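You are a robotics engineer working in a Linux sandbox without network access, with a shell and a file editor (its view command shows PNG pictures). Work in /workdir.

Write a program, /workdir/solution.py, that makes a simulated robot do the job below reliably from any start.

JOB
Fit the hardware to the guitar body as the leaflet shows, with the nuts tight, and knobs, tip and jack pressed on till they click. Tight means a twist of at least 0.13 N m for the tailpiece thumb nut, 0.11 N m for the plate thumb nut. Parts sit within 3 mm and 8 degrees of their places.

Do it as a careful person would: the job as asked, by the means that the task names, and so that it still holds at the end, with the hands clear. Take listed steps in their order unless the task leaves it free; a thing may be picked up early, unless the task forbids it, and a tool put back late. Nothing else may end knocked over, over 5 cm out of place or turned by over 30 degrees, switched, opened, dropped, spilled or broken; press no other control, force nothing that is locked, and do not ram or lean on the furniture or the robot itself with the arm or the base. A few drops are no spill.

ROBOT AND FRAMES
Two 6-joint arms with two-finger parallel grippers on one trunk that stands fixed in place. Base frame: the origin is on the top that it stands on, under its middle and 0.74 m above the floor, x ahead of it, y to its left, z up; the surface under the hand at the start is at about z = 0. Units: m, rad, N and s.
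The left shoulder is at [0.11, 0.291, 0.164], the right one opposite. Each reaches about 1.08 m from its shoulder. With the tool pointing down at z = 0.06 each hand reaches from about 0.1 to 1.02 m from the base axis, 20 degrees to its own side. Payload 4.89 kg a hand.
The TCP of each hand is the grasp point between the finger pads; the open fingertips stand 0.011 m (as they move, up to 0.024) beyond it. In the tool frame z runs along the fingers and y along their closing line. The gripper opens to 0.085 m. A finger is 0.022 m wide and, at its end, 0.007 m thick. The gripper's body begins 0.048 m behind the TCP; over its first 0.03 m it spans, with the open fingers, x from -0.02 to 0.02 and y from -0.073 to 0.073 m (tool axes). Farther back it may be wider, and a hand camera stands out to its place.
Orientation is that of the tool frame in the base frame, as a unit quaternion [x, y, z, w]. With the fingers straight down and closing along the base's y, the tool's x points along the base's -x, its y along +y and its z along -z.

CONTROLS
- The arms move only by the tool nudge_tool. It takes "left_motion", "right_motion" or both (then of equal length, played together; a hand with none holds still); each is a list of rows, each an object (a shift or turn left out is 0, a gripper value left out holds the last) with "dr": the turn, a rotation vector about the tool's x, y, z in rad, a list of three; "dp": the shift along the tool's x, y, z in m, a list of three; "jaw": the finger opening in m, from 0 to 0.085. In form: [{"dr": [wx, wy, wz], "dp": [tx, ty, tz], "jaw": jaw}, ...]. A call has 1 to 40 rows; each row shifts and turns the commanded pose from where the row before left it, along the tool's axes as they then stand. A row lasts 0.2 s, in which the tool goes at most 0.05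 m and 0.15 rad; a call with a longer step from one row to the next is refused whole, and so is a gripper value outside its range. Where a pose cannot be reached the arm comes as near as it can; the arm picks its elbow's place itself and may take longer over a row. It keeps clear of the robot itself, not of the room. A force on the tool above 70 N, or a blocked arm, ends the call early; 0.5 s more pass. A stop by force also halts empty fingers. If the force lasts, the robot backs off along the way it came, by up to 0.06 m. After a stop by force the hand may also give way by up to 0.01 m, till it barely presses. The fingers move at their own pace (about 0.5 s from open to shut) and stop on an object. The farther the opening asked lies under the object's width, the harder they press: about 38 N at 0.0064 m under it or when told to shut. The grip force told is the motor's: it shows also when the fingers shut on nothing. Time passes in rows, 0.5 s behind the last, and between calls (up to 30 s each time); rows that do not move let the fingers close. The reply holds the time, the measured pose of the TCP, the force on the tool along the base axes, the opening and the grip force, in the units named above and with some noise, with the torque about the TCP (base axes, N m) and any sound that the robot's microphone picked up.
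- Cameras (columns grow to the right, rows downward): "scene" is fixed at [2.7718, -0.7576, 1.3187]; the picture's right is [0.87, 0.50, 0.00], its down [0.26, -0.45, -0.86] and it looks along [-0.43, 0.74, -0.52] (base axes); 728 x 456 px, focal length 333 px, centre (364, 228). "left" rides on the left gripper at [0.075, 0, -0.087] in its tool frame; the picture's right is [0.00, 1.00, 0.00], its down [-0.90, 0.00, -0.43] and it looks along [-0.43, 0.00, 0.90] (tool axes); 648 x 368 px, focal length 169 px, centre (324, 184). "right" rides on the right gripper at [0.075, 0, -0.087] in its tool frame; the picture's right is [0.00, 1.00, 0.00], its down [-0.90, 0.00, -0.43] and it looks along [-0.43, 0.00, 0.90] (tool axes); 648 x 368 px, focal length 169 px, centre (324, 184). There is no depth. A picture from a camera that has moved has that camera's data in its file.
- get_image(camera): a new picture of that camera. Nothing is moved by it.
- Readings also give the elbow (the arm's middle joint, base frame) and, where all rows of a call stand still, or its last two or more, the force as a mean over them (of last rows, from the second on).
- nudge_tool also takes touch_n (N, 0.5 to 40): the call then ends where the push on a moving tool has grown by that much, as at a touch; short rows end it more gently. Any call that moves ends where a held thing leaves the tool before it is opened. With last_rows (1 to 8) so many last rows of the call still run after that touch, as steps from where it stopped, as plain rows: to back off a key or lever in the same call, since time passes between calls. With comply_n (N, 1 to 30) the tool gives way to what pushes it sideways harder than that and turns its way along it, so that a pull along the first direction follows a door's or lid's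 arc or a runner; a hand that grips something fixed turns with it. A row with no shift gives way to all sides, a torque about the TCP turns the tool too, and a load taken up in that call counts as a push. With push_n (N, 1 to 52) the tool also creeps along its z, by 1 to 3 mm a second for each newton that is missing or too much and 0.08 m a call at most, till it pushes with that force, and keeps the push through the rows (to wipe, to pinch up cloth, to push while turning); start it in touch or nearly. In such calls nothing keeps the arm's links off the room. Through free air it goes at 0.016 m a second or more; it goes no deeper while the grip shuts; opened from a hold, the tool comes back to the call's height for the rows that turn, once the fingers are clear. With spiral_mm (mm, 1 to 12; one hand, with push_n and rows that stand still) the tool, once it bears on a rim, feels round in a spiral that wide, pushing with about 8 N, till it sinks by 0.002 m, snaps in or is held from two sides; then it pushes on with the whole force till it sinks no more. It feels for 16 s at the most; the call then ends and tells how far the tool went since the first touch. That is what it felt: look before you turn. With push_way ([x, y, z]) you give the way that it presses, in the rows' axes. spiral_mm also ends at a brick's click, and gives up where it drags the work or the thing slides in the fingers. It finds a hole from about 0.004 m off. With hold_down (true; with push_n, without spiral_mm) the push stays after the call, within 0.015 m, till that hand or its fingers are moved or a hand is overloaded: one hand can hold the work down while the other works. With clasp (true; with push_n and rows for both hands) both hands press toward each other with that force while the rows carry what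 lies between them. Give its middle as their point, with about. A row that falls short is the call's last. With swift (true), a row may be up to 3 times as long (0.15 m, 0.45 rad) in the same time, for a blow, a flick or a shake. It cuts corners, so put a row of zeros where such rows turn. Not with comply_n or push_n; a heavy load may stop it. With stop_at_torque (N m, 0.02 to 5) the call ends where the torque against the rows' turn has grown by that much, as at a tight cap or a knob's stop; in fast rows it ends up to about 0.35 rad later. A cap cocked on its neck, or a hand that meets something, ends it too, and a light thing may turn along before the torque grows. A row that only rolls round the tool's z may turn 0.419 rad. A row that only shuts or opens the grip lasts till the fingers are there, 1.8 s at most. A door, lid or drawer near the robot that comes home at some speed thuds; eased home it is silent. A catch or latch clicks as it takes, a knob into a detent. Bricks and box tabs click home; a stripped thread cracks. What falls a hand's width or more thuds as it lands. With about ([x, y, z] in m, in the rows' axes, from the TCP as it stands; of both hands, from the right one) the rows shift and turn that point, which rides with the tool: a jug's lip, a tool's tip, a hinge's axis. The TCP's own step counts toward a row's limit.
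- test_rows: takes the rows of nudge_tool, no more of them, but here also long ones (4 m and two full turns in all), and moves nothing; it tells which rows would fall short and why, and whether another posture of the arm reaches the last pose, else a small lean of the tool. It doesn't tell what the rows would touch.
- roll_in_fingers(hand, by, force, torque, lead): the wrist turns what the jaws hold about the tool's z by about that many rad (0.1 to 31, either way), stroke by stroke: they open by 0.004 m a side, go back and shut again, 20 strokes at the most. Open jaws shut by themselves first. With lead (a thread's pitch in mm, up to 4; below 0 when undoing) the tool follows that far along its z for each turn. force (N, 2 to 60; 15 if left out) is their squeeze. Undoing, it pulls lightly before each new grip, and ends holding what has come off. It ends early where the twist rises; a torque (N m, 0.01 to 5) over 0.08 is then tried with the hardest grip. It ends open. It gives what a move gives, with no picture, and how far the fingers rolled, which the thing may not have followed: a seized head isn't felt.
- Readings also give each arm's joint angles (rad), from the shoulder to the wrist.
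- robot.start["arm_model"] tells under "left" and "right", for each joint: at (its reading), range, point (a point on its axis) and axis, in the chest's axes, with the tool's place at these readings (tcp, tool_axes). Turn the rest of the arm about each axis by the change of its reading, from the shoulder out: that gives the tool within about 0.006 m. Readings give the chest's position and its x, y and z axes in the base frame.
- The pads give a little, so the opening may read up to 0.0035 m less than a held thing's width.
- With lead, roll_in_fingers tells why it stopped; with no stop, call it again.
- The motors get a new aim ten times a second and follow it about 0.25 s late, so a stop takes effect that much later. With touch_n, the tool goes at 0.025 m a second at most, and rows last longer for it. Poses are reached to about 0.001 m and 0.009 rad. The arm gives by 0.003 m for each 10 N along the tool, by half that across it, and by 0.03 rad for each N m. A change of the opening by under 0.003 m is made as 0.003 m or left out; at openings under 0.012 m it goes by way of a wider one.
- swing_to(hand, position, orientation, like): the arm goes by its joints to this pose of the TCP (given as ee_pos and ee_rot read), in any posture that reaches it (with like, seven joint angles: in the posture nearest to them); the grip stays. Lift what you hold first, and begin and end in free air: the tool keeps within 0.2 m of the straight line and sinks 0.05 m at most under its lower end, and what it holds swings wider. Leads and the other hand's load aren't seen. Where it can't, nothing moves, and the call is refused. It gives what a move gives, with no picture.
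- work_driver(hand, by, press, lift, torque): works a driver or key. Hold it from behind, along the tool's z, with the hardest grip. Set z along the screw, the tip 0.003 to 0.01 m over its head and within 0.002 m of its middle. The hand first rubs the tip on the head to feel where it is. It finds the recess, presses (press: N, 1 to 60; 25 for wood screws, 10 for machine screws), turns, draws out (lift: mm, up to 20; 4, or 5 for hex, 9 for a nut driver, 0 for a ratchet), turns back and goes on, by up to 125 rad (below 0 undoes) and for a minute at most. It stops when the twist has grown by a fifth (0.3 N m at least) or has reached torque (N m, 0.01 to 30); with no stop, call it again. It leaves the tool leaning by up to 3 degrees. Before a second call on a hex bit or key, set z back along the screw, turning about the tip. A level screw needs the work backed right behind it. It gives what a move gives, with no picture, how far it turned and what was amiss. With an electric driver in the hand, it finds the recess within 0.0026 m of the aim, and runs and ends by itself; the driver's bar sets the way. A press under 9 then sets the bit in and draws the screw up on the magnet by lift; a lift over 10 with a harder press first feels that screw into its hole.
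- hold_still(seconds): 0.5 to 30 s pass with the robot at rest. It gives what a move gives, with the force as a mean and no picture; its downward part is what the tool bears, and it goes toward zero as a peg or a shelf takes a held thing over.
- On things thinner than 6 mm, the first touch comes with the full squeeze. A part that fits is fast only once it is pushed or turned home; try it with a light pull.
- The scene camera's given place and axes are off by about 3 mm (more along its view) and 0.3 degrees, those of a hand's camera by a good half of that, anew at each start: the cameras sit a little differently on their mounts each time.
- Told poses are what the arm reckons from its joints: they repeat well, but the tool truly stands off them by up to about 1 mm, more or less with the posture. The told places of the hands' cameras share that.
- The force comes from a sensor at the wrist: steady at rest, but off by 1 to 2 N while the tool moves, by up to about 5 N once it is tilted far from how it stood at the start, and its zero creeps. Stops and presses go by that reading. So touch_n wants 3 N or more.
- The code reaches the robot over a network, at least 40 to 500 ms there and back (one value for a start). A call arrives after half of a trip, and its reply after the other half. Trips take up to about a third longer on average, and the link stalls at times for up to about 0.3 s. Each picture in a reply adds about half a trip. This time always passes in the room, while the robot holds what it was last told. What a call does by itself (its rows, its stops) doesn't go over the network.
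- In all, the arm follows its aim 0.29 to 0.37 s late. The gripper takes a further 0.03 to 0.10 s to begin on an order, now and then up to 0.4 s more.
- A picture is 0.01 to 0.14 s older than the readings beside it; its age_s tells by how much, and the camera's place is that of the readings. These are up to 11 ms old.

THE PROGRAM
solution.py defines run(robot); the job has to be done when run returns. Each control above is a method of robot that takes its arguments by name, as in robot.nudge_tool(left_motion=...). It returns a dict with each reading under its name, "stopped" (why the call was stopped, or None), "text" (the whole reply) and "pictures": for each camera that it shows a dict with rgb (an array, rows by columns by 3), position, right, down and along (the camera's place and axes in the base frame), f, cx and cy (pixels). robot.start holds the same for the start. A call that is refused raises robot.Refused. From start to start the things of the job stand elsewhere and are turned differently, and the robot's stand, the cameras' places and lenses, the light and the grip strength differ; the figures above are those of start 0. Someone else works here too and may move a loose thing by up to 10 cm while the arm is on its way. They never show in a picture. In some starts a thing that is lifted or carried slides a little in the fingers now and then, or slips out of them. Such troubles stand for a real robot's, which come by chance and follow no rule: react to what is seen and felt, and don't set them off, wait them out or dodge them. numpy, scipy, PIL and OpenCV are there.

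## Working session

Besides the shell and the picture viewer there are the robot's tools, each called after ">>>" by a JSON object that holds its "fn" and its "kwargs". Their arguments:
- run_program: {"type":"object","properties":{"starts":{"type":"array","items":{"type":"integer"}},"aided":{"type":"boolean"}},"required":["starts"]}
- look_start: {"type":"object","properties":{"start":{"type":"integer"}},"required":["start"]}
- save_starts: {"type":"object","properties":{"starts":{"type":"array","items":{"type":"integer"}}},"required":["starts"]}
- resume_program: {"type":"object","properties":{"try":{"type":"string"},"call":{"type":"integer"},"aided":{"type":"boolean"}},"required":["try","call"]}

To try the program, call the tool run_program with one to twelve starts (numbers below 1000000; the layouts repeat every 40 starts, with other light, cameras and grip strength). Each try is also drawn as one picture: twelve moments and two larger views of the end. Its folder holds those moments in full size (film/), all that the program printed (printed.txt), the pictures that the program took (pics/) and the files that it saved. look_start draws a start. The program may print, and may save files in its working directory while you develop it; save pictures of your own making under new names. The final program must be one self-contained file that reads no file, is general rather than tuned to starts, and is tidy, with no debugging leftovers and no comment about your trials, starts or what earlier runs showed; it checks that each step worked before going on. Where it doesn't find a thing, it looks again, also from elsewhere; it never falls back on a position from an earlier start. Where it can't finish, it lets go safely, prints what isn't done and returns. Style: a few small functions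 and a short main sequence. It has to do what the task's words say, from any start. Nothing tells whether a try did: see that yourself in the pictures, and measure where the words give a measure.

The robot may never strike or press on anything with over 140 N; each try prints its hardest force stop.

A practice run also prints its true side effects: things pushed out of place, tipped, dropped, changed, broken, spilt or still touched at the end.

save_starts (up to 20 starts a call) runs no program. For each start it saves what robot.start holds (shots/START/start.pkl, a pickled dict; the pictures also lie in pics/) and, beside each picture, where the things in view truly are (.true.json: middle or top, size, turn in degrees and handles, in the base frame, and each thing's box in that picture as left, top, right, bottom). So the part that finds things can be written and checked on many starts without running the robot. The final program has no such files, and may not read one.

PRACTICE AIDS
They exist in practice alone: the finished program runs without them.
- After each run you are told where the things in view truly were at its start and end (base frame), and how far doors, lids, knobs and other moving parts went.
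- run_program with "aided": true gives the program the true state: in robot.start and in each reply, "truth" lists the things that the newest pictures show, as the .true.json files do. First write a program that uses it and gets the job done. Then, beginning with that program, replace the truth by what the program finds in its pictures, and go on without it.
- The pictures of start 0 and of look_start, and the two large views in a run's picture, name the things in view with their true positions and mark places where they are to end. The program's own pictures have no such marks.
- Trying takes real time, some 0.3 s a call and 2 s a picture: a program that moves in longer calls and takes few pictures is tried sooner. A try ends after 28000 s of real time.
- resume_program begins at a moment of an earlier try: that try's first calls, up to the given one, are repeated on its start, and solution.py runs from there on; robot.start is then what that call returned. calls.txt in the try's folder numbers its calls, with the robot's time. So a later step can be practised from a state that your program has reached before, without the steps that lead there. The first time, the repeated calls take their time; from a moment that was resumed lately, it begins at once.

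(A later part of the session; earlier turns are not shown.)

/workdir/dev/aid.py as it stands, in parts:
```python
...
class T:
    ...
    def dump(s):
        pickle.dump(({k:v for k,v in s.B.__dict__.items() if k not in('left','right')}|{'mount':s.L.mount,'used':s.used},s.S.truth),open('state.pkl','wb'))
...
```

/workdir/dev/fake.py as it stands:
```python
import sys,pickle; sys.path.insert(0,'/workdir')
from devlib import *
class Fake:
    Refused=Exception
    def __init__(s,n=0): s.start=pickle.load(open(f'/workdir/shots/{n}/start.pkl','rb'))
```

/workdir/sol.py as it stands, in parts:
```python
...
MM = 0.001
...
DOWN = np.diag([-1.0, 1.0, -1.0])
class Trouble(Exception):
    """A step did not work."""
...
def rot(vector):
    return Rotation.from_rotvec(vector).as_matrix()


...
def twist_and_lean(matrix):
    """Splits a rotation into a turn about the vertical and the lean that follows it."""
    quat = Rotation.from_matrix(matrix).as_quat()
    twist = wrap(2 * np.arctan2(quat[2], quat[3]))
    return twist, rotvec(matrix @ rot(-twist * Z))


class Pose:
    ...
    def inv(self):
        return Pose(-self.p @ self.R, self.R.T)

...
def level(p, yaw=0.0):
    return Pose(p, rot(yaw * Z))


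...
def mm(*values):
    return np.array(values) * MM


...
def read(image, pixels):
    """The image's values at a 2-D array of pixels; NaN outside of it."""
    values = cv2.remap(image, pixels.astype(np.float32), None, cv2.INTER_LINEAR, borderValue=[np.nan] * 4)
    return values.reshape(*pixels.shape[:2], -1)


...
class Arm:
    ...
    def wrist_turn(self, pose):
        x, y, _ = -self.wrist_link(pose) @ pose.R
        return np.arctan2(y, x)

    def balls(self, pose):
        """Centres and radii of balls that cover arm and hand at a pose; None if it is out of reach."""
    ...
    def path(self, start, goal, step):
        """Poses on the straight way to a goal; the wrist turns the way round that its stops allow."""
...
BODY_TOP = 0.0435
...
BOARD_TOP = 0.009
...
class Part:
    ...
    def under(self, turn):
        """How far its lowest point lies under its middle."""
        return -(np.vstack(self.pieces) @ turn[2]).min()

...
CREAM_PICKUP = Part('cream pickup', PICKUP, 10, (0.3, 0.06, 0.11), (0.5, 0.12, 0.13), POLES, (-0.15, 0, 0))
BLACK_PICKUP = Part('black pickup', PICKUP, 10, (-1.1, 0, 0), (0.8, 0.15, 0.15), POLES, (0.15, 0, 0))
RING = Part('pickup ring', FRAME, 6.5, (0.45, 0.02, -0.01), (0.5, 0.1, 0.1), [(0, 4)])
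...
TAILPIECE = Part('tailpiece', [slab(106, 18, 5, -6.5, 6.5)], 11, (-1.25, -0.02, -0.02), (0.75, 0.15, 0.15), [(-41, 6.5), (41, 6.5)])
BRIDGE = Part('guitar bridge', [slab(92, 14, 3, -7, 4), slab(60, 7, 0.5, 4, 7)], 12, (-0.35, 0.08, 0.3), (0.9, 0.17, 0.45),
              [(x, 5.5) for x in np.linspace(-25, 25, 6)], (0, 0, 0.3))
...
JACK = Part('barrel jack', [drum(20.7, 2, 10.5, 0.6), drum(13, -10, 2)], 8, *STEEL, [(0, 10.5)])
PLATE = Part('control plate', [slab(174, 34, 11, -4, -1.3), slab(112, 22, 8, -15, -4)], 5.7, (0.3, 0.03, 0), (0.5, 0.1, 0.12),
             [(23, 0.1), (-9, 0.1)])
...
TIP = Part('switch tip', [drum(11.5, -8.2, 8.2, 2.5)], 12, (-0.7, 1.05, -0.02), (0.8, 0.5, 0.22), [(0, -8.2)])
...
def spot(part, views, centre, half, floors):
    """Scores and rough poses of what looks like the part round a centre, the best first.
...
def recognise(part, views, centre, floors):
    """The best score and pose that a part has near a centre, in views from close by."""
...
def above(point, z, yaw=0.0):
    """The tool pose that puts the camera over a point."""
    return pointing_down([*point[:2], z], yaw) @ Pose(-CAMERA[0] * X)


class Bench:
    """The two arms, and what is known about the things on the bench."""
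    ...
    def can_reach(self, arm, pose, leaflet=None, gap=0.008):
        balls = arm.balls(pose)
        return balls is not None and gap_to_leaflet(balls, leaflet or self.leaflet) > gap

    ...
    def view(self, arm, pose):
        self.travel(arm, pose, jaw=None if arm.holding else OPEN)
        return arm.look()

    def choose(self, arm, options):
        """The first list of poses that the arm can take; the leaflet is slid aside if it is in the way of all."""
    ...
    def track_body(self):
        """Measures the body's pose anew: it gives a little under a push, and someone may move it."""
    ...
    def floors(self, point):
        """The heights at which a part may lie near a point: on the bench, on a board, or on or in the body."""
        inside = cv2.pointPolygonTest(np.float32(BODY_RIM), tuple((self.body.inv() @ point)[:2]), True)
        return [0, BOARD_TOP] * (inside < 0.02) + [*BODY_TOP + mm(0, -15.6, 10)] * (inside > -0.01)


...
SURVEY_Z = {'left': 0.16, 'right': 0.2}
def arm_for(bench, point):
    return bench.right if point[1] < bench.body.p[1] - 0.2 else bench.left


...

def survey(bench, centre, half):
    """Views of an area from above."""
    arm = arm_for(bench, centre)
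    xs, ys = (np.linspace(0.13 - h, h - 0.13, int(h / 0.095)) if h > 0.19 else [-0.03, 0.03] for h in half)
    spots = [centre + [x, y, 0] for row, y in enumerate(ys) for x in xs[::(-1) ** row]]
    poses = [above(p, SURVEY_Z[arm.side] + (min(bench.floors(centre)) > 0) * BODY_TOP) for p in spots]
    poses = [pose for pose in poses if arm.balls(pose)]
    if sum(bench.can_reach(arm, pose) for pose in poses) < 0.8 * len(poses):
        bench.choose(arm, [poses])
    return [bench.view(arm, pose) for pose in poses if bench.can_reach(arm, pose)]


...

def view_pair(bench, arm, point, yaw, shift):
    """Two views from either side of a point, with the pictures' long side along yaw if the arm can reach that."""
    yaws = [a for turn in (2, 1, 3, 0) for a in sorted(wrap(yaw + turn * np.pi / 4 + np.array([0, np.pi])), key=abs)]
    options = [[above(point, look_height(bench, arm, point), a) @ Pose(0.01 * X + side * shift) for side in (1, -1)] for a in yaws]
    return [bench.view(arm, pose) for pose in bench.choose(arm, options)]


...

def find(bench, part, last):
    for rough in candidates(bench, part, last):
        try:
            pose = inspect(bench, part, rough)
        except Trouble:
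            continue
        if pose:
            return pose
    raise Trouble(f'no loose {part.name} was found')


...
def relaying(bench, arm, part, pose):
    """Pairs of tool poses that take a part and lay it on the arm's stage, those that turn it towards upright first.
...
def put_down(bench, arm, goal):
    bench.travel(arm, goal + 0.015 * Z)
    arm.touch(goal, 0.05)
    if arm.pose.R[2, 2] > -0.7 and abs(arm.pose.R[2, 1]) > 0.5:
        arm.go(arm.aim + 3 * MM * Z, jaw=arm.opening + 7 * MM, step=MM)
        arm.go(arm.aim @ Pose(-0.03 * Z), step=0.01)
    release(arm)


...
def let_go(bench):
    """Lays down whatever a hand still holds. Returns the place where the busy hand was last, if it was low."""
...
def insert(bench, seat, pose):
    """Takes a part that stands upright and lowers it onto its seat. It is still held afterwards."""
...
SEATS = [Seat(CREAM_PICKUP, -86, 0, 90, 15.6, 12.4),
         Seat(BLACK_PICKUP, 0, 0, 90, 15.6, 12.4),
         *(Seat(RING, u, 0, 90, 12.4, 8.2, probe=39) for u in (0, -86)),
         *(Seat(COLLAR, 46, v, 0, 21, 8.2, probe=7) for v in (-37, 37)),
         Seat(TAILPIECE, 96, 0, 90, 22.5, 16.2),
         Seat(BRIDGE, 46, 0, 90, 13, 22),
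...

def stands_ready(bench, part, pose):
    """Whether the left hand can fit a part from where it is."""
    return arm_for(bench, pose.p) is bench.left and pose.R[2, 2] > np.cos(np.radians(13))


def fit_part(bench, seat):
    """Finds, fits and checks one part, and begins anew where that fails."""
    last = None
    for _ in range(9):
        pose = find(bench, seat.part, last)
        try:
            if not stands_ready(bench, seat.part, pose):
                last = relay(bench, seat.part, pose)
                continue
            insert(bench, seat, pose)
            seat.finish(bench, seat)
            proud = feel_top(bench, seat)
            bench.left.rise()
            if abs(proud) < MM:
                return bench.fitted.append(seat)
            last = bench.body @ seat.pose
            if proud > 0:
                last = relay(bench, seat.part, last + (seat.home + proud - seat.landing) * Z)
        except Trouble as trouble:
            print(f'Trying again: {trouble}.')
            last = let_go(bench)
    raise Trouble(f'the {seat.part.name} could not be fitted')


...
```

```bash
cd /workdir; python3 - <<'E'
s=open('src/f_find.py').read()
a=s.index('def survey'); b=s.index('def view_pair')
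s=s[:a]+'''def survey(bench, centre, xs, ys):
    """Views from above, on a grid round a centre."""
    arm = arm_for(bench, centre)
    z = SURVEY_Z[arm.side] + BODY_TOP * (min(bench.floors(centre)) > 0)
    poses = [above(centre + [x, y, 0], z) for row, y in enumerate(ys) for x in xs[::(-1) ** row]]
    poses = [pose for pose in poses if arm.balls(pose)]
    if sum(bench.can_reach(arm, pose) for pose in poses) < 0.8 * len(poses):
        bench.choose(arm, [poses])
    return [bench.view(arm, pose) for pose in poses if bench.can_reach(arm, pose)]


def near(point, others):
    return any(np.linalg.norm((point - other)[:2]) < 0.014 for other in others)


def fitted_alikes(bench, part):
    return [bench.body @ seat.pose.p for seat in bench.fitted if seat.part is part or seat.part.round and part.round]


def sightings(bench, part, views, centre, half, emptied=()):
    """Rough poses of what looks like the part in an area, the likeliest first."""
    floors = (0, BOARD_TOP, BODY_TOP) if abs(centre[1] - bench.body.p[1]) < 0.3 else (0, BOARD_TOP)
    known, poses = [*emptied, *fitted_alikes(bench, part)], []
    for _, pose in spot(part, views, centre, half, floors) if views else []:
        if not near(pose.p, known) and abs(pose.p[2] - part.under(pose.R) - bench.floors(pose.p)).min() < MM:
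            known.append(pose.p)
            poses.append(pose)
    return poses


def candidates(bench, part, last):
    """Rough poses at which to look for a part: where it was last, where its kind is laid out, then everywhere."""
    if last:
        yield last
        bench.track_body()
        views = survey(bench, last.p, (-0.04, 0.04), (-0.05, 0.05))
        yield from sightings(bench, part, views, last.p, (0.14, 0.14))[:3]
    home, away = (-0.38, 0.35) if part in (CREAM_PICKUP, BLACK_PICKUP, RING, TAILPIECE, BRIDGE) else (0.35, -0.38)
    half, many = (0.29, 0.21), 10 if part is JACK else 4
    if home in bench.surveys:
        yield from sightings(bench, part, *bench.surveys[home], half, bench.emptied)[:many]
    for side in (home, 0, away, 1.4 * home):
        if side != home:
            bench.track_body()
        centre = np.array([0.56, bench.body.p[1] + side, 0])
        bench.surveys[side] = survey(bench, centre, (-0.18, -0.02, 0.14), (-0.075, 0.075)), centre
        yield from sightings(bench, part, *bench.surveys[side], half)[:many]


'''+s[b:]
s=s.replace("""        if pose:
            return pose
    raise Trouble(f'no loose {part.name} was found')
""","""        if pose and not near(pose.p, fitted_alikes(bench, part)):
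            return pose
""")
s=s.replace("def find(bench, part, last):\n",'def find(bench, part, last):\n    """The pose of a loose part of this kind, or None."""\n')
open('src/f_find.py','w').write(s)
s=open('src/e_bench.py').read()
s=s.replace("return [0, BOARD_TOP] * (inside < 0.02) + [*BODY_TOP + mm(0, -15.6, 10)] * (inside > -0.01)","return np.array([0, BOARD_TOP] * (inside < 0.02) + [*BODY_TOP + mm(0, -15.6, 10)] * (inside > -0.01))")
open('src/e_bench.py','w').write(s)
s=open('src/g_fit.py').read()
s=s.replace("if arm.pose.R[2, 2] > -0.7 and abs(arm.pose.R[2, 1]) > 0.5:","if abs(arm.pose.R[2, 1]) > 0.5:")
s=s.replace("""    last = None
    for _ in range(9):
        pose = find(bench, seat.part, last)
        try:
            if not stands_ready(bench, seat.part, pose):
""","""    last, failed = None, False
    for _ in range(9):
        try:
            last, failed = let_go(bench) if failed else last, False
            pose = find(bench, seat.part, last)
            if not pose:
                raise Lost(f'no loose {seat.part.name} was found')
            if not stands_ready(bench, pose):
""").replace("def stands_ready(bench, part, pose)","def stands_ready(bench, pose)")
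s=s.replace("""            last = let_go(bench)
    raise""","""            failed = True
    raise""")
s=s.replace("""            if not pose:
                raise Lost(f'no loose {seat.part.name} was found')
""","""            if not pose:
                break
""").replace("raise Trouble(f'the {seat.part.name} could not be fitted')","raise Trouble(f'the {seat.part.name} could not be found or fitted')")
open('src/g_fit.py','w').write(s)
E
cat > dev/tail.py <<'E'


# ================================================================ development only
import pickle, re, traceback, time, warnings
warnings.simplefilter('ignore')
np.set_printoptions(suppress=True,precision=4,linewidth=220)
def short(t):
    t=t.replace("\n"," ")
    t=re.sub(r'stopped in row (\d+) \(\w+ hand\): the force on the tool changed by as much as was asked.*',r'TOUCH r\1',t)
    t=re.sub(r'stopped in row (\d+) \(\w+ hand\): the force on the tool passed its limit at (\d+) N.*',r'FORCE \2 r\1',t)
    return t
class Spy:
    def __init__(s,robot):
        s.robot=robot; s.start=robot.start; s.Refused=robot.Refused; s.truth=[]; s.log=open('log.txt','w'); s.n=0; s.t=0; s.events=[]
    def __getattr__(s,name):
        def f(**k):
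            r=getattr(s.robot,name)(**k); s.n+=1
            if name=='get_image': s.truth=r.get('truth') or []; print(s.n,'picture',k['camera'],file=s.log)
            else:
                s.t=r['time']; h=k.get('hand') or ('right' if 'right_motion' in k else 'left')
                extra=[l for l in r['text'].split('\n') if l and not l.startswith(('time','left_','right_','chest','left joints','right joints'))]
                R=Rotation.from_quat(r[h+'_ee_rot']).as_matrix(); tw,le=twist_and_lean(R@DOWN)
                opts={a:(round(b,3) if isinstance(b,float) else b) for a,b in k.items() if not a.endswith('motion') and a not in('hand','like','position','orientation')}
                print(s.n,f"t{r['time']:.0f}",name[:5],h[0],(np.array(r[h+'_ee_pos'])*1e3).round(1),f'{np.degrees(tw):.1f}',*([np.degrees(le[:2]).round(1)] if np.abs(le).max()>0.008 else []),'f',np.array(r[h+'_contact_force']),*(['tq',np.array(r[h+'_torque'])] if np.abs(r[h+'_torque']).max()>0.35 or name!='nudge_tool' else []),f"w{r[h+'_width']*1e3:.1f} g{r[h+'_grip_force']:.0f}",opts or '',short(r['stopped'] or ''),[short(e) for e in extra if not e.startswith(('stops so far','stopped in row'))] or '',file=s.log,flush=True)
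            return r
        return f
    def say(s,*a): print('#',s.n,*a,file=s.log,flush=True)
def patch(owner,name,after=None,before=None):
    f=owner[name] if isinstance(owner,dict) else getattr(owner,name)
    def g(*a,**k):
        c=before(*a,**k) if before else None
        try: r=f(*a,**k)
        except Trouble as e:
            if not getattr(e,'told',0): e.told=1; S.say('TROUBLE in',name,e)
            raise
        if after: after(r,c,*a,**k)
        return r
    owner.__setitem__(name,g) if isinstance(owner,dict) else setattr(owner,name,g)
def vs_truth(part,p):
    ts=[t for t in S.truth if t['name']==part.name]
    if not ts or p is None: return ''
    t=min(ts,key=lambda t:np.linalg.norm(p.p-t['centre'])); return f"err {((p.p-t['centre'])*1e3).round(1)} true tilt {t['tilt']}"
def tilt(p): return round(np.degrees(np.arccos(np.clip(p.R[2,2],-1,1))))
def on_look(v,c,arm): v.n=S.n; v.info=(S.n+1,arm.side,arm.mount.p,arm.mount.R,arm.balance.copy(),arm.zero)
def on_recognise(r,c,part,views,centre,floors):
    sc,p=r; S.events.append(dict(part=part.name,views=[v.info for v in views],centre=centre,floors=floors,score=sc,pose=p and (p.p,p.R),truth=S.truth))
    other=p and max([s for s,q in recognise.all if q.R[:,2]@p.R[:,2]<0.7 or (part is PLATE and q.R[:,0]@p.R[:,0]<0)],default=0)
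    S.say('see',len(S.events)-1,f'{sc:.2f}',*([f'/{other:.2f}',(p.p*1e3).round(),'tilt',tilt(p),np.round(p.why,2),vs_truth(part,p)] if p else []))
def on_insert(r,c,bench,seat,pose):
    S.say('landed')
def on_track(r,old,bench):
    d=(bench.body.p-old.p)[:2]*1e3
    if np.abs(d).max()>1.0: S.say('body moved',d.round(1),round(np.degrees(bench.body.yaw-old.yaw),2))
G=globals()
patch(Arm,'look',on_look)
patch(Arm,'touch',lambda r,c,arm,goal,*a,**k:S.say('touch',((arm.pose.p-goal.p)*1e3).round(1)))
patch(Arm,'push',lambda r,c,arm,f,*a,**k:S.say('spiral' if k else 'push',f,((arm.pose.p-c.p)*1e3).round(1),'SNAP'*r),lambda arm,*a,**k:arm.pose)
patch(Bench,'track_body',on_track,lambda b:b.body)
patch(Bench,'slide_leaflet',lambda r,c,b,g:S.say('leaflet',(c.p[:2]*1e3).round(),'->',(b.leaflet.p[:2]*1e3).round()),lambda b,g:b.leaflet)
patch(Bench,'prepare',lambda r,c,b:S.say('prepared',b.body.p,'zero',round(b.left.zero*1e3,2),'mount',(b.left.mount.p*1e3).round(1),b.left.balance.round(2),b.right.balance.round(2)))
patch(G,'recognise',on_recognise)
patch(G,'survey',lambda r,c,b,centre,*a:S.say('survey',centre[:2].round(2),len(r)))
patch(G,'measure',lambda r,c,b,part,pose:S.say('measure',((r[0].p-pose.p)*1e3).round(1),np.round(r[0].why,2),vs_truth(part,r[0])))
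patch(G,'grasp',lambda r,c,b,arm,*a:S.say('grasped',arm.side,'w',round(arm.opening*1e3,1)))
patch(G,'relay',lambda r,c,*a:S.say('relaid'))
patch(G,'let_go',lambda r,c,*a:S.say('let go'))
patch(G,'insert',on_insert)
patch(G,'fit_part',lambda r,c,b,seat:pickle.dump(S.events,open('events.pkl','wb')),lambda b,seat:S.say('=====',SEATS.index(seat),seat.part.name,f't{S.t:.0f}'))
real_run=run
def run(robot):
    global S; S=Spy(robot)
    try: real_run(S)
    except Exception: print(traceback.format_exc()[-700:])
    finally: pickle.dump(S.events,open('events.pkl','wb'))
E
cat > build.py <<'E'
import glob,sys
src=''.join(open(f).read() for f in sorted(glob.glob('/workdir/src/*.py')))
open('/workdir/sol.py','w').write(src)
if len(sys.argv)>1:
    extra=''.join(open(f).read() for f in sys.argv[2:])
    open('/workdir/solution.py','w').write(src+(open('/workdir/dev/tail.py').read()+extra if sys.argv[1]=='dev' else ''))
E
python3 build.py dev; python3 - <<'E'
import sys; sys.path.insert(0,'/workdir/dev')
from fake import *
B=Bench(Fake(0)); B.body=level([0.6,0.28,BODY_TOP],np.pi/2); B.leaflet=level([0.19,0.02,0])
def d(p): tw,le=twist_and_lean(p.R@DOWN); return f'{(p.p*1e3).round()} tw {np.degrees(tw):.0f} lean {np.degrees(le[:2]).round()} wt {B.left.wrist_turn(p):.1f} {B.can_reach(B.left,p)}'
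for part,R in ((TIP,rot(0.5*Z)@rot(np.pi/2*Y)),(JACK,rot(2*Z)@rot(1.31*Y)),(JACK,rot(np.pi*X)),(BRIDGE,rot(1.4*Z)@rot(np.pi/2*X)),(TAILPIECE,rot(np.pi*X))):
    pose=Pose([0.55,0.62,0.009+part.under(R)],R); print(part.name)
    for a,b in relaying(B,B.left,part,pose)[:4]:
        q=b@a.inv()@pose; print('  ',d(a),'|',d(b),'| up',q.R[:,2].round(2),round((q.p[2]-part.under(q.R))*1e3,1))
print(B.floors(np.array([0.6,0.28,0])),B.floors(np.array([0.6,0.49,0])),B.floors(np.array([0.6,0.6,0])))
E
```

```text
switch tip
   [559. 625.  36.] tw -151 lean [-7. 13.] wt 3.0 False | [599. 473.  62.] tw 80 lean [-74.  13.] wt 0.2 True | up [ 0. -0.  1.] 43.5
   [559. 625.  36.] tw -151 lean [-7. 13.] wt 3.0 False | [604. 472.  62.] tw 65 lean [-68.  32.] wt 0.2 True | up [ 0. -0.  1.] 43.5
   [559. 625.  36.] tw -151 lean [-7. 13.] wt 3.0 False | [609. 469.  62.] tw 50 lean [-57.  48.] wt 0.1 True | up [ 0. -0.  1.] 43.5
   [550. 620.  35.] tw 29 lean [ 0. -0.] wt -0.1 True | [595. 452.  70.] tw 90 lean [0. 0.] wt 1.3 True | up [0. 1. 0.] 43.5
barrel jack
   [549. 623.  37.] tw -65 lean [-0. -0.] wt -1.8 True | [598. 469.  62.] tw 80 lean [-74.  13.] wt 0.2 True | up [ 0. -0.  1.] 43.5
   [549. 623.  37.] tw -65 lean [-0. -0.] wt -1.8 True | [602. 467.  62.] tw 65 lean [-68.  32.] wt 0.2 True | up [-0. -0.  1.] 43.5
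   [549. 623.  37.] tw -65 lean [-0. -0.] wt -1.8 True | [606. 465.  62.] tw 50 lean [-57.  48.] wt 0.1 True | up [-0. -0.  1.] 43.5
   [552. 616.  34.] tw 115 lean [14.  6.] wt 1.5 True | [595. 452.  70.] tw 90 lean [0. 0.] wt 1.3 True | up [ 0.  1. -0.] 43.5
barrel jack
   [542. 620.  36.] tw 0 lean [  0. -15.] wt -0.7 True | [598. 469.  62.] tw 80 lean [-74.  13.] wt 0.2 True | up [-0.17 -0.98 -0.  ] 43.5
   [542. 620.  36.] tw 0 lean [  0. -15.] wt -0.7 True | [602. 467.  62.] tw 65 lean [-68.  32.] wt 0.2 True | up [-0.42 -0.91 -0.  ] 43.5
   [542. 620.  36.] tw 0 lean [  0. -15.] wt -0.7 True | [606. 465.  62.] tw 50 lean [-57.  48.] wt 0.1 True | up [-0.64 -0.77 -0.  ] 43.5
   [544. 614.  36.] tw 46 lean [ 11. -10.] wt 0.2 True | [598. 469.  62.] tw 80 lean [-74.  13.] wt 0.2 True | up [-0.17 -0.98 -0.  ] 43.5
guitar bridge
   [550. 620.  41.] tw 80 lean [-0. -0.] wt 0.8 True | [595. 474.  66.] tw 0 lean [-60.   0.] wt -1.0 True | up [ 0.   -0.5   0.87] 43.5
   [550. 620.  41.] tw -100 lean [-0. -0.] wt -2.4 True | [595. 474.  66.] tw -180 lean [-60.  -0.] wt 2.1 True | up [-0.   -0.5   0.87] 43.5
   [550. 620.  35.] tw 80 lean [-0. -0.] wt 0.8 True | [595. 452.  70.] tw 0 lean [0. 0.] wt -0.3 True | up [-0. -1. -0.] 43.5
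   [550. 620.  35.] tw -100 lean [-0. -0.] wt -2.4 True | [595. 452.  70.] tw 0 lean [0. 0.] wt -0.3 True | up [-0.  1. -0.] 43.5
tailpiece
   [550. 620.  40.] tw 0 lean [-0.  0.] wt -0.6 True | [595. 473.  67.] tw 0 lean [-60.   0.] wt -1.0 True | up [-0.   -0.87 -0.5 ] 43.5
   [550. 620.  40.] tw -180 lean [-0. -0.] wt 2.5 True | [595. 473.  67.] tw 0 lean [-60.   0.] wt -1.0 True | up [-0.   -0.87 -0.5 ] 43.5
   [550. 620.  40.] tw 0 lean [-0.  0.] wt -0.6 True | [595. 473.  67.] tw -180 lean [-60.  -0.] wt 2.1 True | up [-0.   -0.87 -0.5 ] 43.5
   [550. 620.  40.] tw -180 lean [-0. -0.] wt 2.5 True | [595. 473.  67.] tw -180 lean [-60.  -0.] wt 2.1 True | up [-0.   -0.87 -0.5 ] 43.5
[0.0435 0.0279 0.0535] [0.     0.009  0.0435 0.0279 0.0535] [0.    0.009]
```

>>> {"fn": "run_program", "kwargs": {"starts": [0,10,5,1,33,25], "aided": true}}

```text
start 0: the program ran to its end; ended at 658 s after 335 calls; force stops 0; side effects: none; picture: runs/028_start0/film.png
truly, at the start (base frame, m): bare guitar body middle [0.562, 0.27, 0.034], turned 90.0 degrees; cream pickup middle [0.733, -0.029, 0.023], turned 180.0 degrees; pickup ring middle [0.535, -0.037, 0.013], turned 179.0 degrees; black pickup middle [0.623, -0.038, 0.023], turned 179.0 degrees; pickup ring middle [0.449, -0.035, 0.013], turned 179.0 degrees; guitar bridge middle [0.718, -0.131, 0.016], turned -102.0 degrees; tailpiece middle [0.529, -0.118, 0.016], turned -84.0 degrees; control plate middle [0.57, 0.558, 0.024], turned -180.0 degrees; tailpiece thumb nut middle [0.704, 0.591, 0.015], turned 14.0 degrees; tailpiece thumb nut middle [0.725, 0.633, 0.015], turned 3.0 degrees; barrel jack middle [0.444, 0.713, 0.02], turned 175.0 degrees; plate thumb nut middle [0.597,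 0.622, 0.014], turned 90.0 degrees; plate thumb nut middle [0.563, 0.696, 0.014], turned -145.0 degrees; guitar knob middle [0.558, 0.607, 0.018], turned 62.0 degrees; guitar knob middle [0.641, 0.64, 0.018], turned 74.0 degrees; guitar knob middle [0.496, 0.634, 0.018], turned -9.0 degrees
truly, at the end (base frame, m): bare guitar body middle [0.569, 0.328, 0.034], turned 88.0 degrees; cream pickup middle [0.566, 0.266, 0.042], turned 88.0 degrees; pickup ring middle [0.605, 0.49, 0.048], turned -93.0 degrees; black pickup middle [0.569, 0.353, 0.042], turned 88.0 degrees; pickup ring middle [0.57, 0.354, 0.048], turned 88.0 degrees; guitar bridge middle [0.718, -0.131, 0.016], turned -102.0 degrees; tailpiece middle [0.529, -0.118, 0.016], turned -84.0 degrees; control plate middle [0.573, 0.584, 0.024], turned 178.0 degrees; barrel jack middle [0.453, 0.745, 0.02], turned 173.0 degrees; plate thumb nut middle [0.602, 0.648, 0.014], turned 88.0 degrees; plate thumb nut middle [0.571, 0.723, 0.014], turned -147.0 degrees; guitar knob middle [0.563, 0.634, 0.018], turned 60.0 degrees; guitar knob middle [0.501, 0.662, 0.018], turned -11.0 degrees; switch tip middle [0.498, 0.708, 0.018], turned 88.0 degrees
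truly, parts that move: brown mailer front wall turns from 90 (shut) to 0 (open) degrees: 0 at the start, 0 to 0 on the way, 0 at the end
Trying again: the black pickup did not go onto its seat.
Trying again: the left arm did not get there (stopped in row 3 (left hand): the held thing left the tool; the commanded pose is now the measured one).
Trying again: the fingers did not close on the pickup ring.
Trying again: the fingers did not close on the pickup ring.
Trying again: the fingers did not close on the pickup ring.
Trying again: the fingers did not close on the pickup ring.
Trying again: the pickup ring did not go onto its seat.
Stopped: the pickup ring could not be found or fitted.
Not fitted: pickup ring, pickup ring, bridge collar, bridge collar, tailpiece, guitar bridge, tailpiece thumb nut, tailpiece thumb nut, barrel jack, control plate, plate thumb nut, plate thumb nut, switch tip, guitar knob, guitar knob, guitar knob.

start 10: the program ran to its end; ended at 963 s after 471 calls; force stops 0; side effects: none; picture: runs/028_start10/film.png
truly, at the start (base frame, m): bare guitar body middle [0.628, 0.227, 0.034], turned 91.0 degrees; cream pickup middle [0.445, -0.222, 0.02], turned -180.0 degrees; pickup ring middle [0.584, -0.089, 0.013], turned -180.0 degrees; black pickup middle [0.672, -0.089, 0.023], turned -180.0 degrees; pickup ring middle [0.498, -0.089, 0.013], turned -180.0 degrees; guitar bridge middle [0.726, -0.155, 0.016], turned -93.0 degrees; tailpiece middle [0.55, -0.188, 0.016], turned 90.0 degrees; control plate middle [0.62, 0.508, 0.024], turned -180.0 degrees; tailpiece thumb nut middle [0.7, 0.572, 0.015], turned 90.0 degrees; tailpiece thumb nut middle [0.7, 0.63, 0.015], turned 90.0 degrees; barrel jack middle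 [0.557, 0.678, 0.009], turned 168.0 degrees; guitar knob middle [0.603, 0.562, 0.018], turned -142.0 degrees; guitar knob middle [0.594, 0.63, 0.018], turned 90.0 degrees; guitar knob middle [0.541, 0.572, 0.018], turned 90.0 degrees; green parts board middle [0.62, -0.125, 0.005], turned 90.0 degrees; green band t-shirt middle [0.461, -0.394, 0.046], its own corners (two of the hem, then the upper outer ends) [[0.363, -0.351, 0.002], [0.395, -0.37, 0.001], [0.365, -0.434, 0.03], [0.365, -0.419, 0.004]], the middle of its top edge [0.52, -0.415, 0.079], 13% lying open
truly, at the end (base frame, m): bare guitar body middle [0.623, 0.246, 0.034], turned 90.0 degrees; cream pickup middle [0.624, 0.184, 0.042], turned 90.0 degrees; pickup ring middle [0.619, 0.441, 0.053], turned 90.0 degrees; black pickup middle [0.623, 0.271, 0.042], turned 90.0 degrees; pickup ring middle [0.604, 0.448, 0.069], turned -52.0 degrees; guitar bridge middle [0.726, -0.155, 0.016], turned -93.0 degrees; tailpiece middle [0.55, -0.188, 0.016], turned 90.0 degrees; control plate middle [0.62, 0.508, 0.024], turned -180.0 degrees; barrel jack middle [0.557, 0.678, 0.009], turned 168.0 degrees; guitar knob middle [0.594, 0.63, 0.018], turned 90.0 degrees; guitar knob middle [0.541, 0.572, 0.018], turned 90.0 degrees; switch tip middle [0.542, 0.603, 0.015], turned 95.0 degrees
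Trying again: the left arm did not get there (stopped in row 6 (left hand): the held thing left the tool; the commanded pose is now the measured one).
Trying again: the fingers did not close on the black pickup.
Trying again: the right arm did not get there (stopped in row 2 (right hand): the held thing left the tool; the commanded pose is now the measured one).
Trying again: the black pickup did not go onto its seat.
Trying again: the black pickup did not go onto its seat.
Trying again: the right arm did not get there (stopped in row 6 (right hand): the held thing left the tool; the commanded pose is now the measured one).
Trying again: the pickup ring did not go onto its seat.
Trying again: the pickup ring did not go onto its seat.
Trying again: the pickup ring did not go onto its seat.
Trying again: the pickup ring did not go onto its seat.
Trying again: the pickup ring did not go onto its seat.
Trying again: the pickup ring did not go onto its seat.
Trying again: the pickup ring did not go onto its seat.
Stopped: the pickup ring could not be found or fitted.
Not fitted: pickup ring, pickup ring, bridge collar, bridge collar, tailpiece, guitar bridge, tailpiece thumb nut, tailpiece thumb nut, barrel jack, control plate, plate thumb nut, plate thumb nut, switch tip, guitar knob, guitar knob, guitar knob.

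start 5: the program ran to its end; ended at 994 s after 498 calls; force stops 0; side effects: none; picture: runs/028_start5/film.png
truly, at the start (base frame, m): bare guitar body middle [0.568, 0.32, 0.034], turned 90.0 degrees; cream pickup middle [0.71, 0.044, 0.023], turned -100.0 degrees; pickup ring middle [0.546, 0.021, 0.013], turned 26.0 degrees; black pickup middle [0.622, 0.011, 0.023], turned 180.0 degrees; pickup ring middle [0.408, 0.021, 0.013], turned 11.0 degrees; guitar bridge middle [0.743, -0.137, 0.007], turned -59.0 degrees; tailpiece middle [0.407, -0.097, 0.016], turned -147.0 degrees; control plate middle [0.57, 0.608, 0.024], turned 180.0 degrees; bridge collar middle [0.64, 0.681, 0.013], turned 158.0 degrees; bridge collar middle [0.724, 0.748, 0.013], turned -162.0 degrees; tailpiece thumb nut middle [0.587, 0.706, 0.015], turned 165.0 degrees; tailpiece thumb nut middle [0.696, 0.608, 0.015], turned 52.0 degrees; barrel jack middle [0.612, 0.822, 0.009], turned -54.0 degrees; plate thumb nut middle [0.597, 0.672, 0.014], turned 90.0 degrees; plate thumb nut middle [0.526, 0.679, 0.014], turned 62.0 degrees; guitar knob middle [0.668, 0.745, 0.018], turned 94.0 degrees
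truly, at the end (base frame, m): bare guitar body middle [0.569, 0.317, 0.034], turned 91.0 degrees; cream pickup middle [0.569, 0.256, 0.042], turned -89.0 degrees; pickup ring middle [0.569, 0.34, 0.048], turned -89.0 degrees; black pickup middle [0.569, 0.341, 0.042], turned 91.0 degrees; pickup ring middle [0.569, 0.256, 0.048], turned -90.0 degrees; guitar bridge middle [0.562, 0.506, 0.051], turned -89.0 degrees; tailpiece middle [0.569, 0.438, 0.053], turned -89.0 degrees; control plate middle [0.57, 0.608, 0.024], turned -180.0 degrees; tailpiece thumb nut middle [0.587, 0.706, 0.015], turned 165.0 degrees; barrel jack middle [0.612, 0.822, 0.009], turned -54.0 degrees; plate thumb nut middle [0.597, 0.672, 0.014], turned 90.0 degrees; plate thumb nut middle [0.526, 0.679, 0.014], turned 62.0 degrees; guitar knob middle [0.544, 0.73, 0.018], turned 90.0 degrees; switch tip middle [0.491, 0.73, 0.018], turned 90.0 degrees
Trying again: the pickup ring did not go onto its seat.
Trying again: the fingers did not close on the guitar bridge.
Stopped: the guitar bridge could not be found or fitted.
Not fitted: guitar bridge, tailpiece thumb nut, tailpiece thumb nut, barrel jack, control plate, plate thumb nut, plate thumb nut, switch tip, guitar knob, guitar knob, guitar knob.

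start 1: the program ran to its end; ended at 594 s after 319 calls; force stops 0; side effects: none; picture: runs/028_start1/film.png
truly, at the start (base frame, m): bare guitar body middle [0.602, 0.179, 0.034], turned 91.0 degrees; cream pickup middle [0.72, -0.282, 0.021], turned 166.0 degrees; pickup ring middle [0.583, -0.143, 0.013], turned -179.0 degrees; black pickup middle [0.67, -0.121, 0.023], turned 20.0 degrees; pickup ring middle [0.497, -0.145, 0.013], turned -179.0 degrees; guitar bridge middle [0.785, -0.26, 0.016], turned 19.0 degrees; tailpiece middle [0.529, -0.218, 0.016], turned 91.0 degrees; control plate middle [0.62, 0.458, 0.024], turned 180.0 degrees; tailpiece thumb nut middle [0.766, 0.481, 0.015], turned 28.0 degrees; tailpiece thumb nut middle [0.7, 0.58, 0.015], turned 90.0 degrees; guitar knob middle [0.594, 0.522, 0.018], turned 90.0 degrees; guitar knob middle [0.598, 0.564, 0.018], turned -168.0 degrees; guitar knob middle [0.541, 0.522, 0.018], turned 90.0 degrees; green parts board middle [0.62, -0.178, 0.005], turned 91.0 degrees; pink jack plug middle [0.25, 0.546, 0.016], turned 178.0 degrees; blue jack plug middle [0.29, 0.546, 0.016], turned 1.0 degrees
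truly, at the end (base frame, m): bare guitar body middle [0.602, 0.18, 0.034], turned 91.0 degrees; cream pickup middle [0.602, 0.119, 0.042], turned 91.0 degrees; pickup ring middle [0.601, 0.205, 0.048], turned 90.0 degrees; black pickup middle [0.601, 0.205, 0.042], turned 91.0 degrees; pickup ring middle [0.603, 0.12, 0.048], turned 90.0 degrees; guitar bridge middle [0.785, -0.26, 0.016], turned 19.0 degrees; tailpiece middle [0.529, -0.218, 0.016], turned 91.0 degrees; control plate middle [0.62, 0.458, 0.024], turned 180.0 degrees; bridge collar middle [0.579, 0.603, 0.013], turned 152.0 degrees; guitar knob middle [0.594, 0.522, 0.018], turned 90.0 degrees; guitar knob middle [0.598, 0.564, 0.018], turned -168.0 degrees; guitar knob middle [0.541, 0.522, 0.018], turned 90.0 degrees; switch tip middle [0.541, 0.58, 0.018], turned 90.0 degrees; green band t-shirt middle [0.461, -0.444, 0.046], its own corners (two of the hem, then the upper outer ends) [[0.363, -0.401, 0.002], [0.395, -0.42, 0.001], [0.365, -0.484, 0.03], [0.365, -0.469, 0.004]], the middle of its top edge [0.52, -0.465, 0.079], 13% lying open
truly, parts that move: brown mailer right outer wall turns from 90 (shut) to 0 (open) degrees: 0 at the start, 0 to 0 on the way, 0 at the end; brown mailer right inner wall turns from 90 (shut) to 0 (open) degrees: 0 at the start, 0 to 0 on the way, 0 at the end; brown mailer front wall turns from 90 (shut) to 0 (open) degrees: 0 at the start, 0 to 0 on the way, 0 at the end; brown mailer left front ear turns from 90 (shut) to 0 (open) degrees: -0 at the start, -0 to -0 on the way, -0 at the end
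Trying again: the fingers did not close on the bridge collar.
Trying again: the bridge collar is no longer where it was seen.
Trying again: a place is out of reach of the left arm.
Trying again: the bridge collar is no longer where it was seen.
Trying again: a place is out of reach of the left arm.
Trying again: the bridge collar is no longer where it was seen.
Trying again: a place is out of reach of the left arm.
Trying again: the bridge collar is no longer where it was seen.
Trying again: a place is out of reach of the left arm.
Stopped: the bridge collar could not be found or fitted.
Not fitted: bridge collar, bridge collar, tailpiece, guitar bridge, tailpiece thumb nut, tailpiece thumb nut, barrel jack, control plate, plate thumb nut, plate thumb nut, switch tip, guitar knob, guitar knob, guitar knob.

start 33: the program ran to its end; ended at 1980 s after 748 calls; force stops 0; side effects: none; picture: runs/028_start33/film.png
truly, at the start (base frame, m): bare guitar body middle [0.568, 0.171, 0.034], turned 93.0 degrees; cream pickup middle [0.666, -0.255, 0.023], turned 35.0 degrees; pickup ring middle [0.534, -0.139, 0.013], turned -180.0 degrees; black pickup middle [0.622, -0.139, 0.023], turned 180.0 degrees; pickup ring middle [0.448, -0.139, 0.013], turned 180.0 degrees; guitar bridge middle [0.547, -0.259, 0.016], turned -115.0 degrees; tailpiece middle [0.758, -0.205, 0.009], turned 94.0 degrees; control plate middle [0.57, 0.458, 0.024], turned 180.0 degrees; bridge collar middle [0.698, 0.476, 0.013], turned -83.0 degrees; bridge collar middle [0.683, 0.511, 0.013], turned 169.0 degrees; tailpiece thumb nut middle [0.65, 0.522, 0.015], turned 90.0 degrees; tailpiece thumb nut middle [0.646, 0.592, 0.015], turned -108.0 degrees; barrel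 jack middle [0.532, 0.609, 0.02], turned 16.0 degrees; plate thumb nut middle [0.682, 0.605, 0.014], turned 85.0 degrees; plate thumb nut middle [0.565, 0.565, 0.014], turned -73.0 degrees; guitar knob middle [0.544, 0.522, 0.018], turned 90.0 degrees
truly, at the end (base frame, m): bare guitar body middle [0.568, 0.172, 0.034], turned 93.0 degrees; cream pickup middle [0.57, 0.111, 0.042], turned 93.0 degrees; pickup ring middle [0.566, 0.197, 0.048], turned 93.0 degrees; black pickup middle [0.566, 0.196, 0.042], turned 93.0 degrees; pickup ring middle [0.57, 0.111, 0.048], turned 93.0 degrees; guitar bridge middle [0.563, 0.242, 0.059], turned -87.0 degrees; tailpiece middle [0.561, 0.293, 0.053], turned -87.0 degrees; control plate middle [0.465, 0.268, 0.048], turned 93.0 degrees; tailpiece thumb nut middle [0.52, 0.29, 0.065], turned -65.0 degrees; tailpiece thumb nut middle [0.602, 0.295, 0.065], turned -27.0 degrees; barrel jack middle [0.633, 0.352, 0.042], turned 94.0 degrees; plate thumb nut middle [0.461, 0.343, 0.051], turned 11.0 degrees; guitar knob middle [0.465, 0.28, 0.058], turned -178.0 degrees; guitar knob middle [0.466, 0.248, 0.058], turned 125.0 degrees; guitar knob middle [0.463, 0.312, 0.058], turned -177.0 degrees; green band t-shirt middle [0.411, -0.444, 0.046], its own corners (two of the hem, then the upper outer ends) [[0.313, -0.401, 0.002], [0.345, -0.42, 0.001], [0.315, -0.484, 0.03], [0.315, -0.469, 0.004]], the middle of its top edge [0.47, -0.465, 0.079], 13% lying open
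truly, parts that move: brown mailer front wall turns from 90 (shut) to 0 (open) degrees: 0 at the start, 0 to 0 on the way, 0 at the end; brown mailer right front ear turns from 90 (shut) to 0 (open) degrees: -0 at the start, -0 to -0 on the way, -0 at the end; brown mailer left front ear turns from 90 (shut) to 0 (open) degrees: -0 at the start, -0 to -0 on the way, -0 at the end
All parts are fitted and checked.

start 25: the program ran to its end; ended at 565 s after 281 calls; force stops 0; side effects: none; picture: runs/028_start25/film.png
truly, at the start (base frame, m): bare guitar body middle [0.571, 0.326, 0.034], turned 92.0 degrees; cream pickup middle [0.739, -0.068, 0.022], turned 36.0 degrees; pickup ring middle [0.534, -0.008, 0.013], turned 179.0 degrees; black pickup middle [0.622, -0.009, 0.023], turned 179.0 degrees; pickup ring middle [0.393, 0.006, 0.011], turned -101.0 degrees; guitar bridge middle [0.4, -0.125, 0.016], turned 86.0 degrees; tailpiece middle [0.411, -0.079, 0.016], turned 86.0 degrees; control plate middle [0.57, 0.608, 0.024], turned 180.0 degrees; tailpiece thumb nut middle [0.635, 0.665, 0.015], turned 178.0 degrees; barrel jack middle [0.723, 0.602, 0.02], turned -150.0 degrees; guitar knob middle [0.669, 0.673, 0.018], turned -163.0 degrees; guitar knob middle [0.491, 0.672, 0.018], turned 90.0 degrees; switch tip middle [0.496, 0.706, 0.015], turned -108.0 degrees; guitar leaflet middle [0.267, 0.319, 0.133], turned 91.0 degrees; orange jack plug middle [0.348, 0.696, 0.016], turned 1.0 degrees; orange jack plug middle [0.314, 0.696, 0.016], turned 0.0 degrees
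truly, at the end (base frame, m): bare guitar body middle [0.571, 0.326, 0.034], turned 92.0 degrees; cream pickup middle [0.573, 0.266, 0.042], turned 92.0 degrees; pickup ring middle [0.571, 0.35, 0.048], turned 92.0 degrees; black pickup middle [0.57, 0.351, 0.042], turned 92.0 degrees; pickup ring middle [0.59, 0.31, 0.054], turned -88.0 degrees; guitar bridge middle [0.4, -0.125, 0.016], turned 86.0 degrees; tailpiece middle [0.411, -0.079, 0.016], turned 86.0 degrees; control plate middle [0.57, 0.608, 0.024], turned 180.0 degrees; plate thumb nut middle [0.59, 0.684, 0.014], turned 64.0 degrees; plate thumb nut middle [0.597, 0.73, 0.014], turned 90.0 degrees; guitar knob middle [0.544, 0.672, 0.018], turned 90.0 degrees; guitar knob middle [0.491, 0.672, 0.018], turned 90.0 degrees; switch tip middle [0.496, 0.706, 0.015], turned -108.0 degrees
truly, parts that move: brown mailer right outer wall turns from 90 (shut) to 0 (open) degrees: 0 at the start, 0 to 0 on the way, 0 at the end; brown mailer right inner wall turns from 90 (shut) to 0 (open) degrees: 0 at the start, 0 to 0 on the way, 0 at the end; brown mailer front wall turns from 90 (shut) to 0 (open) degrees: 0 at the start, 0 to 0 on the way, 0 at the end; brown mailer left front ear turns from 90 (shut) to 0 (open) degrees: -0 at the start, -0 to -0 on the way, -0 at the end; brown mailer left outer wall turns from 90 (shut) to 0 (open) degrees: 0 at the start, 0 to 0 on the way, 0 at the end; brown mailer left inner wall turns from 90 (shut) to 0 (open) degrees: 0 at the start, 0 to 0 on the way, 0 at the end
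Trying again: the left arm did not get there (stopped in row 5 (left hand): the held thing left the tool; the commanded pose is now the measured one).
Trying again: the fingers did not close on the pickup ring.
Trying again: the fingers did not close on the pickup ring.
Trying again: the fingers did not close on the pickup ring.
Trying again: the fingers did not close on the pickup ring.
Trying again: the fingers did not close on the pickup ring.
Trying again: the fingers did not close on the pickup ring.
Trying again: the fingers did not close on the pickup ring.
Stopped: the pickup ring could not be found or fitted.
Not fitted: pickup ring, bridge collar, bridge collar, tailpiece, guitar bridge, tailpiece thumb nut, tailpiece thumb nut, barrel jack, control plate, plate thumb nut, plate thumb nut, switch tip, guitar knob, guitar knob, guitar knob.
```

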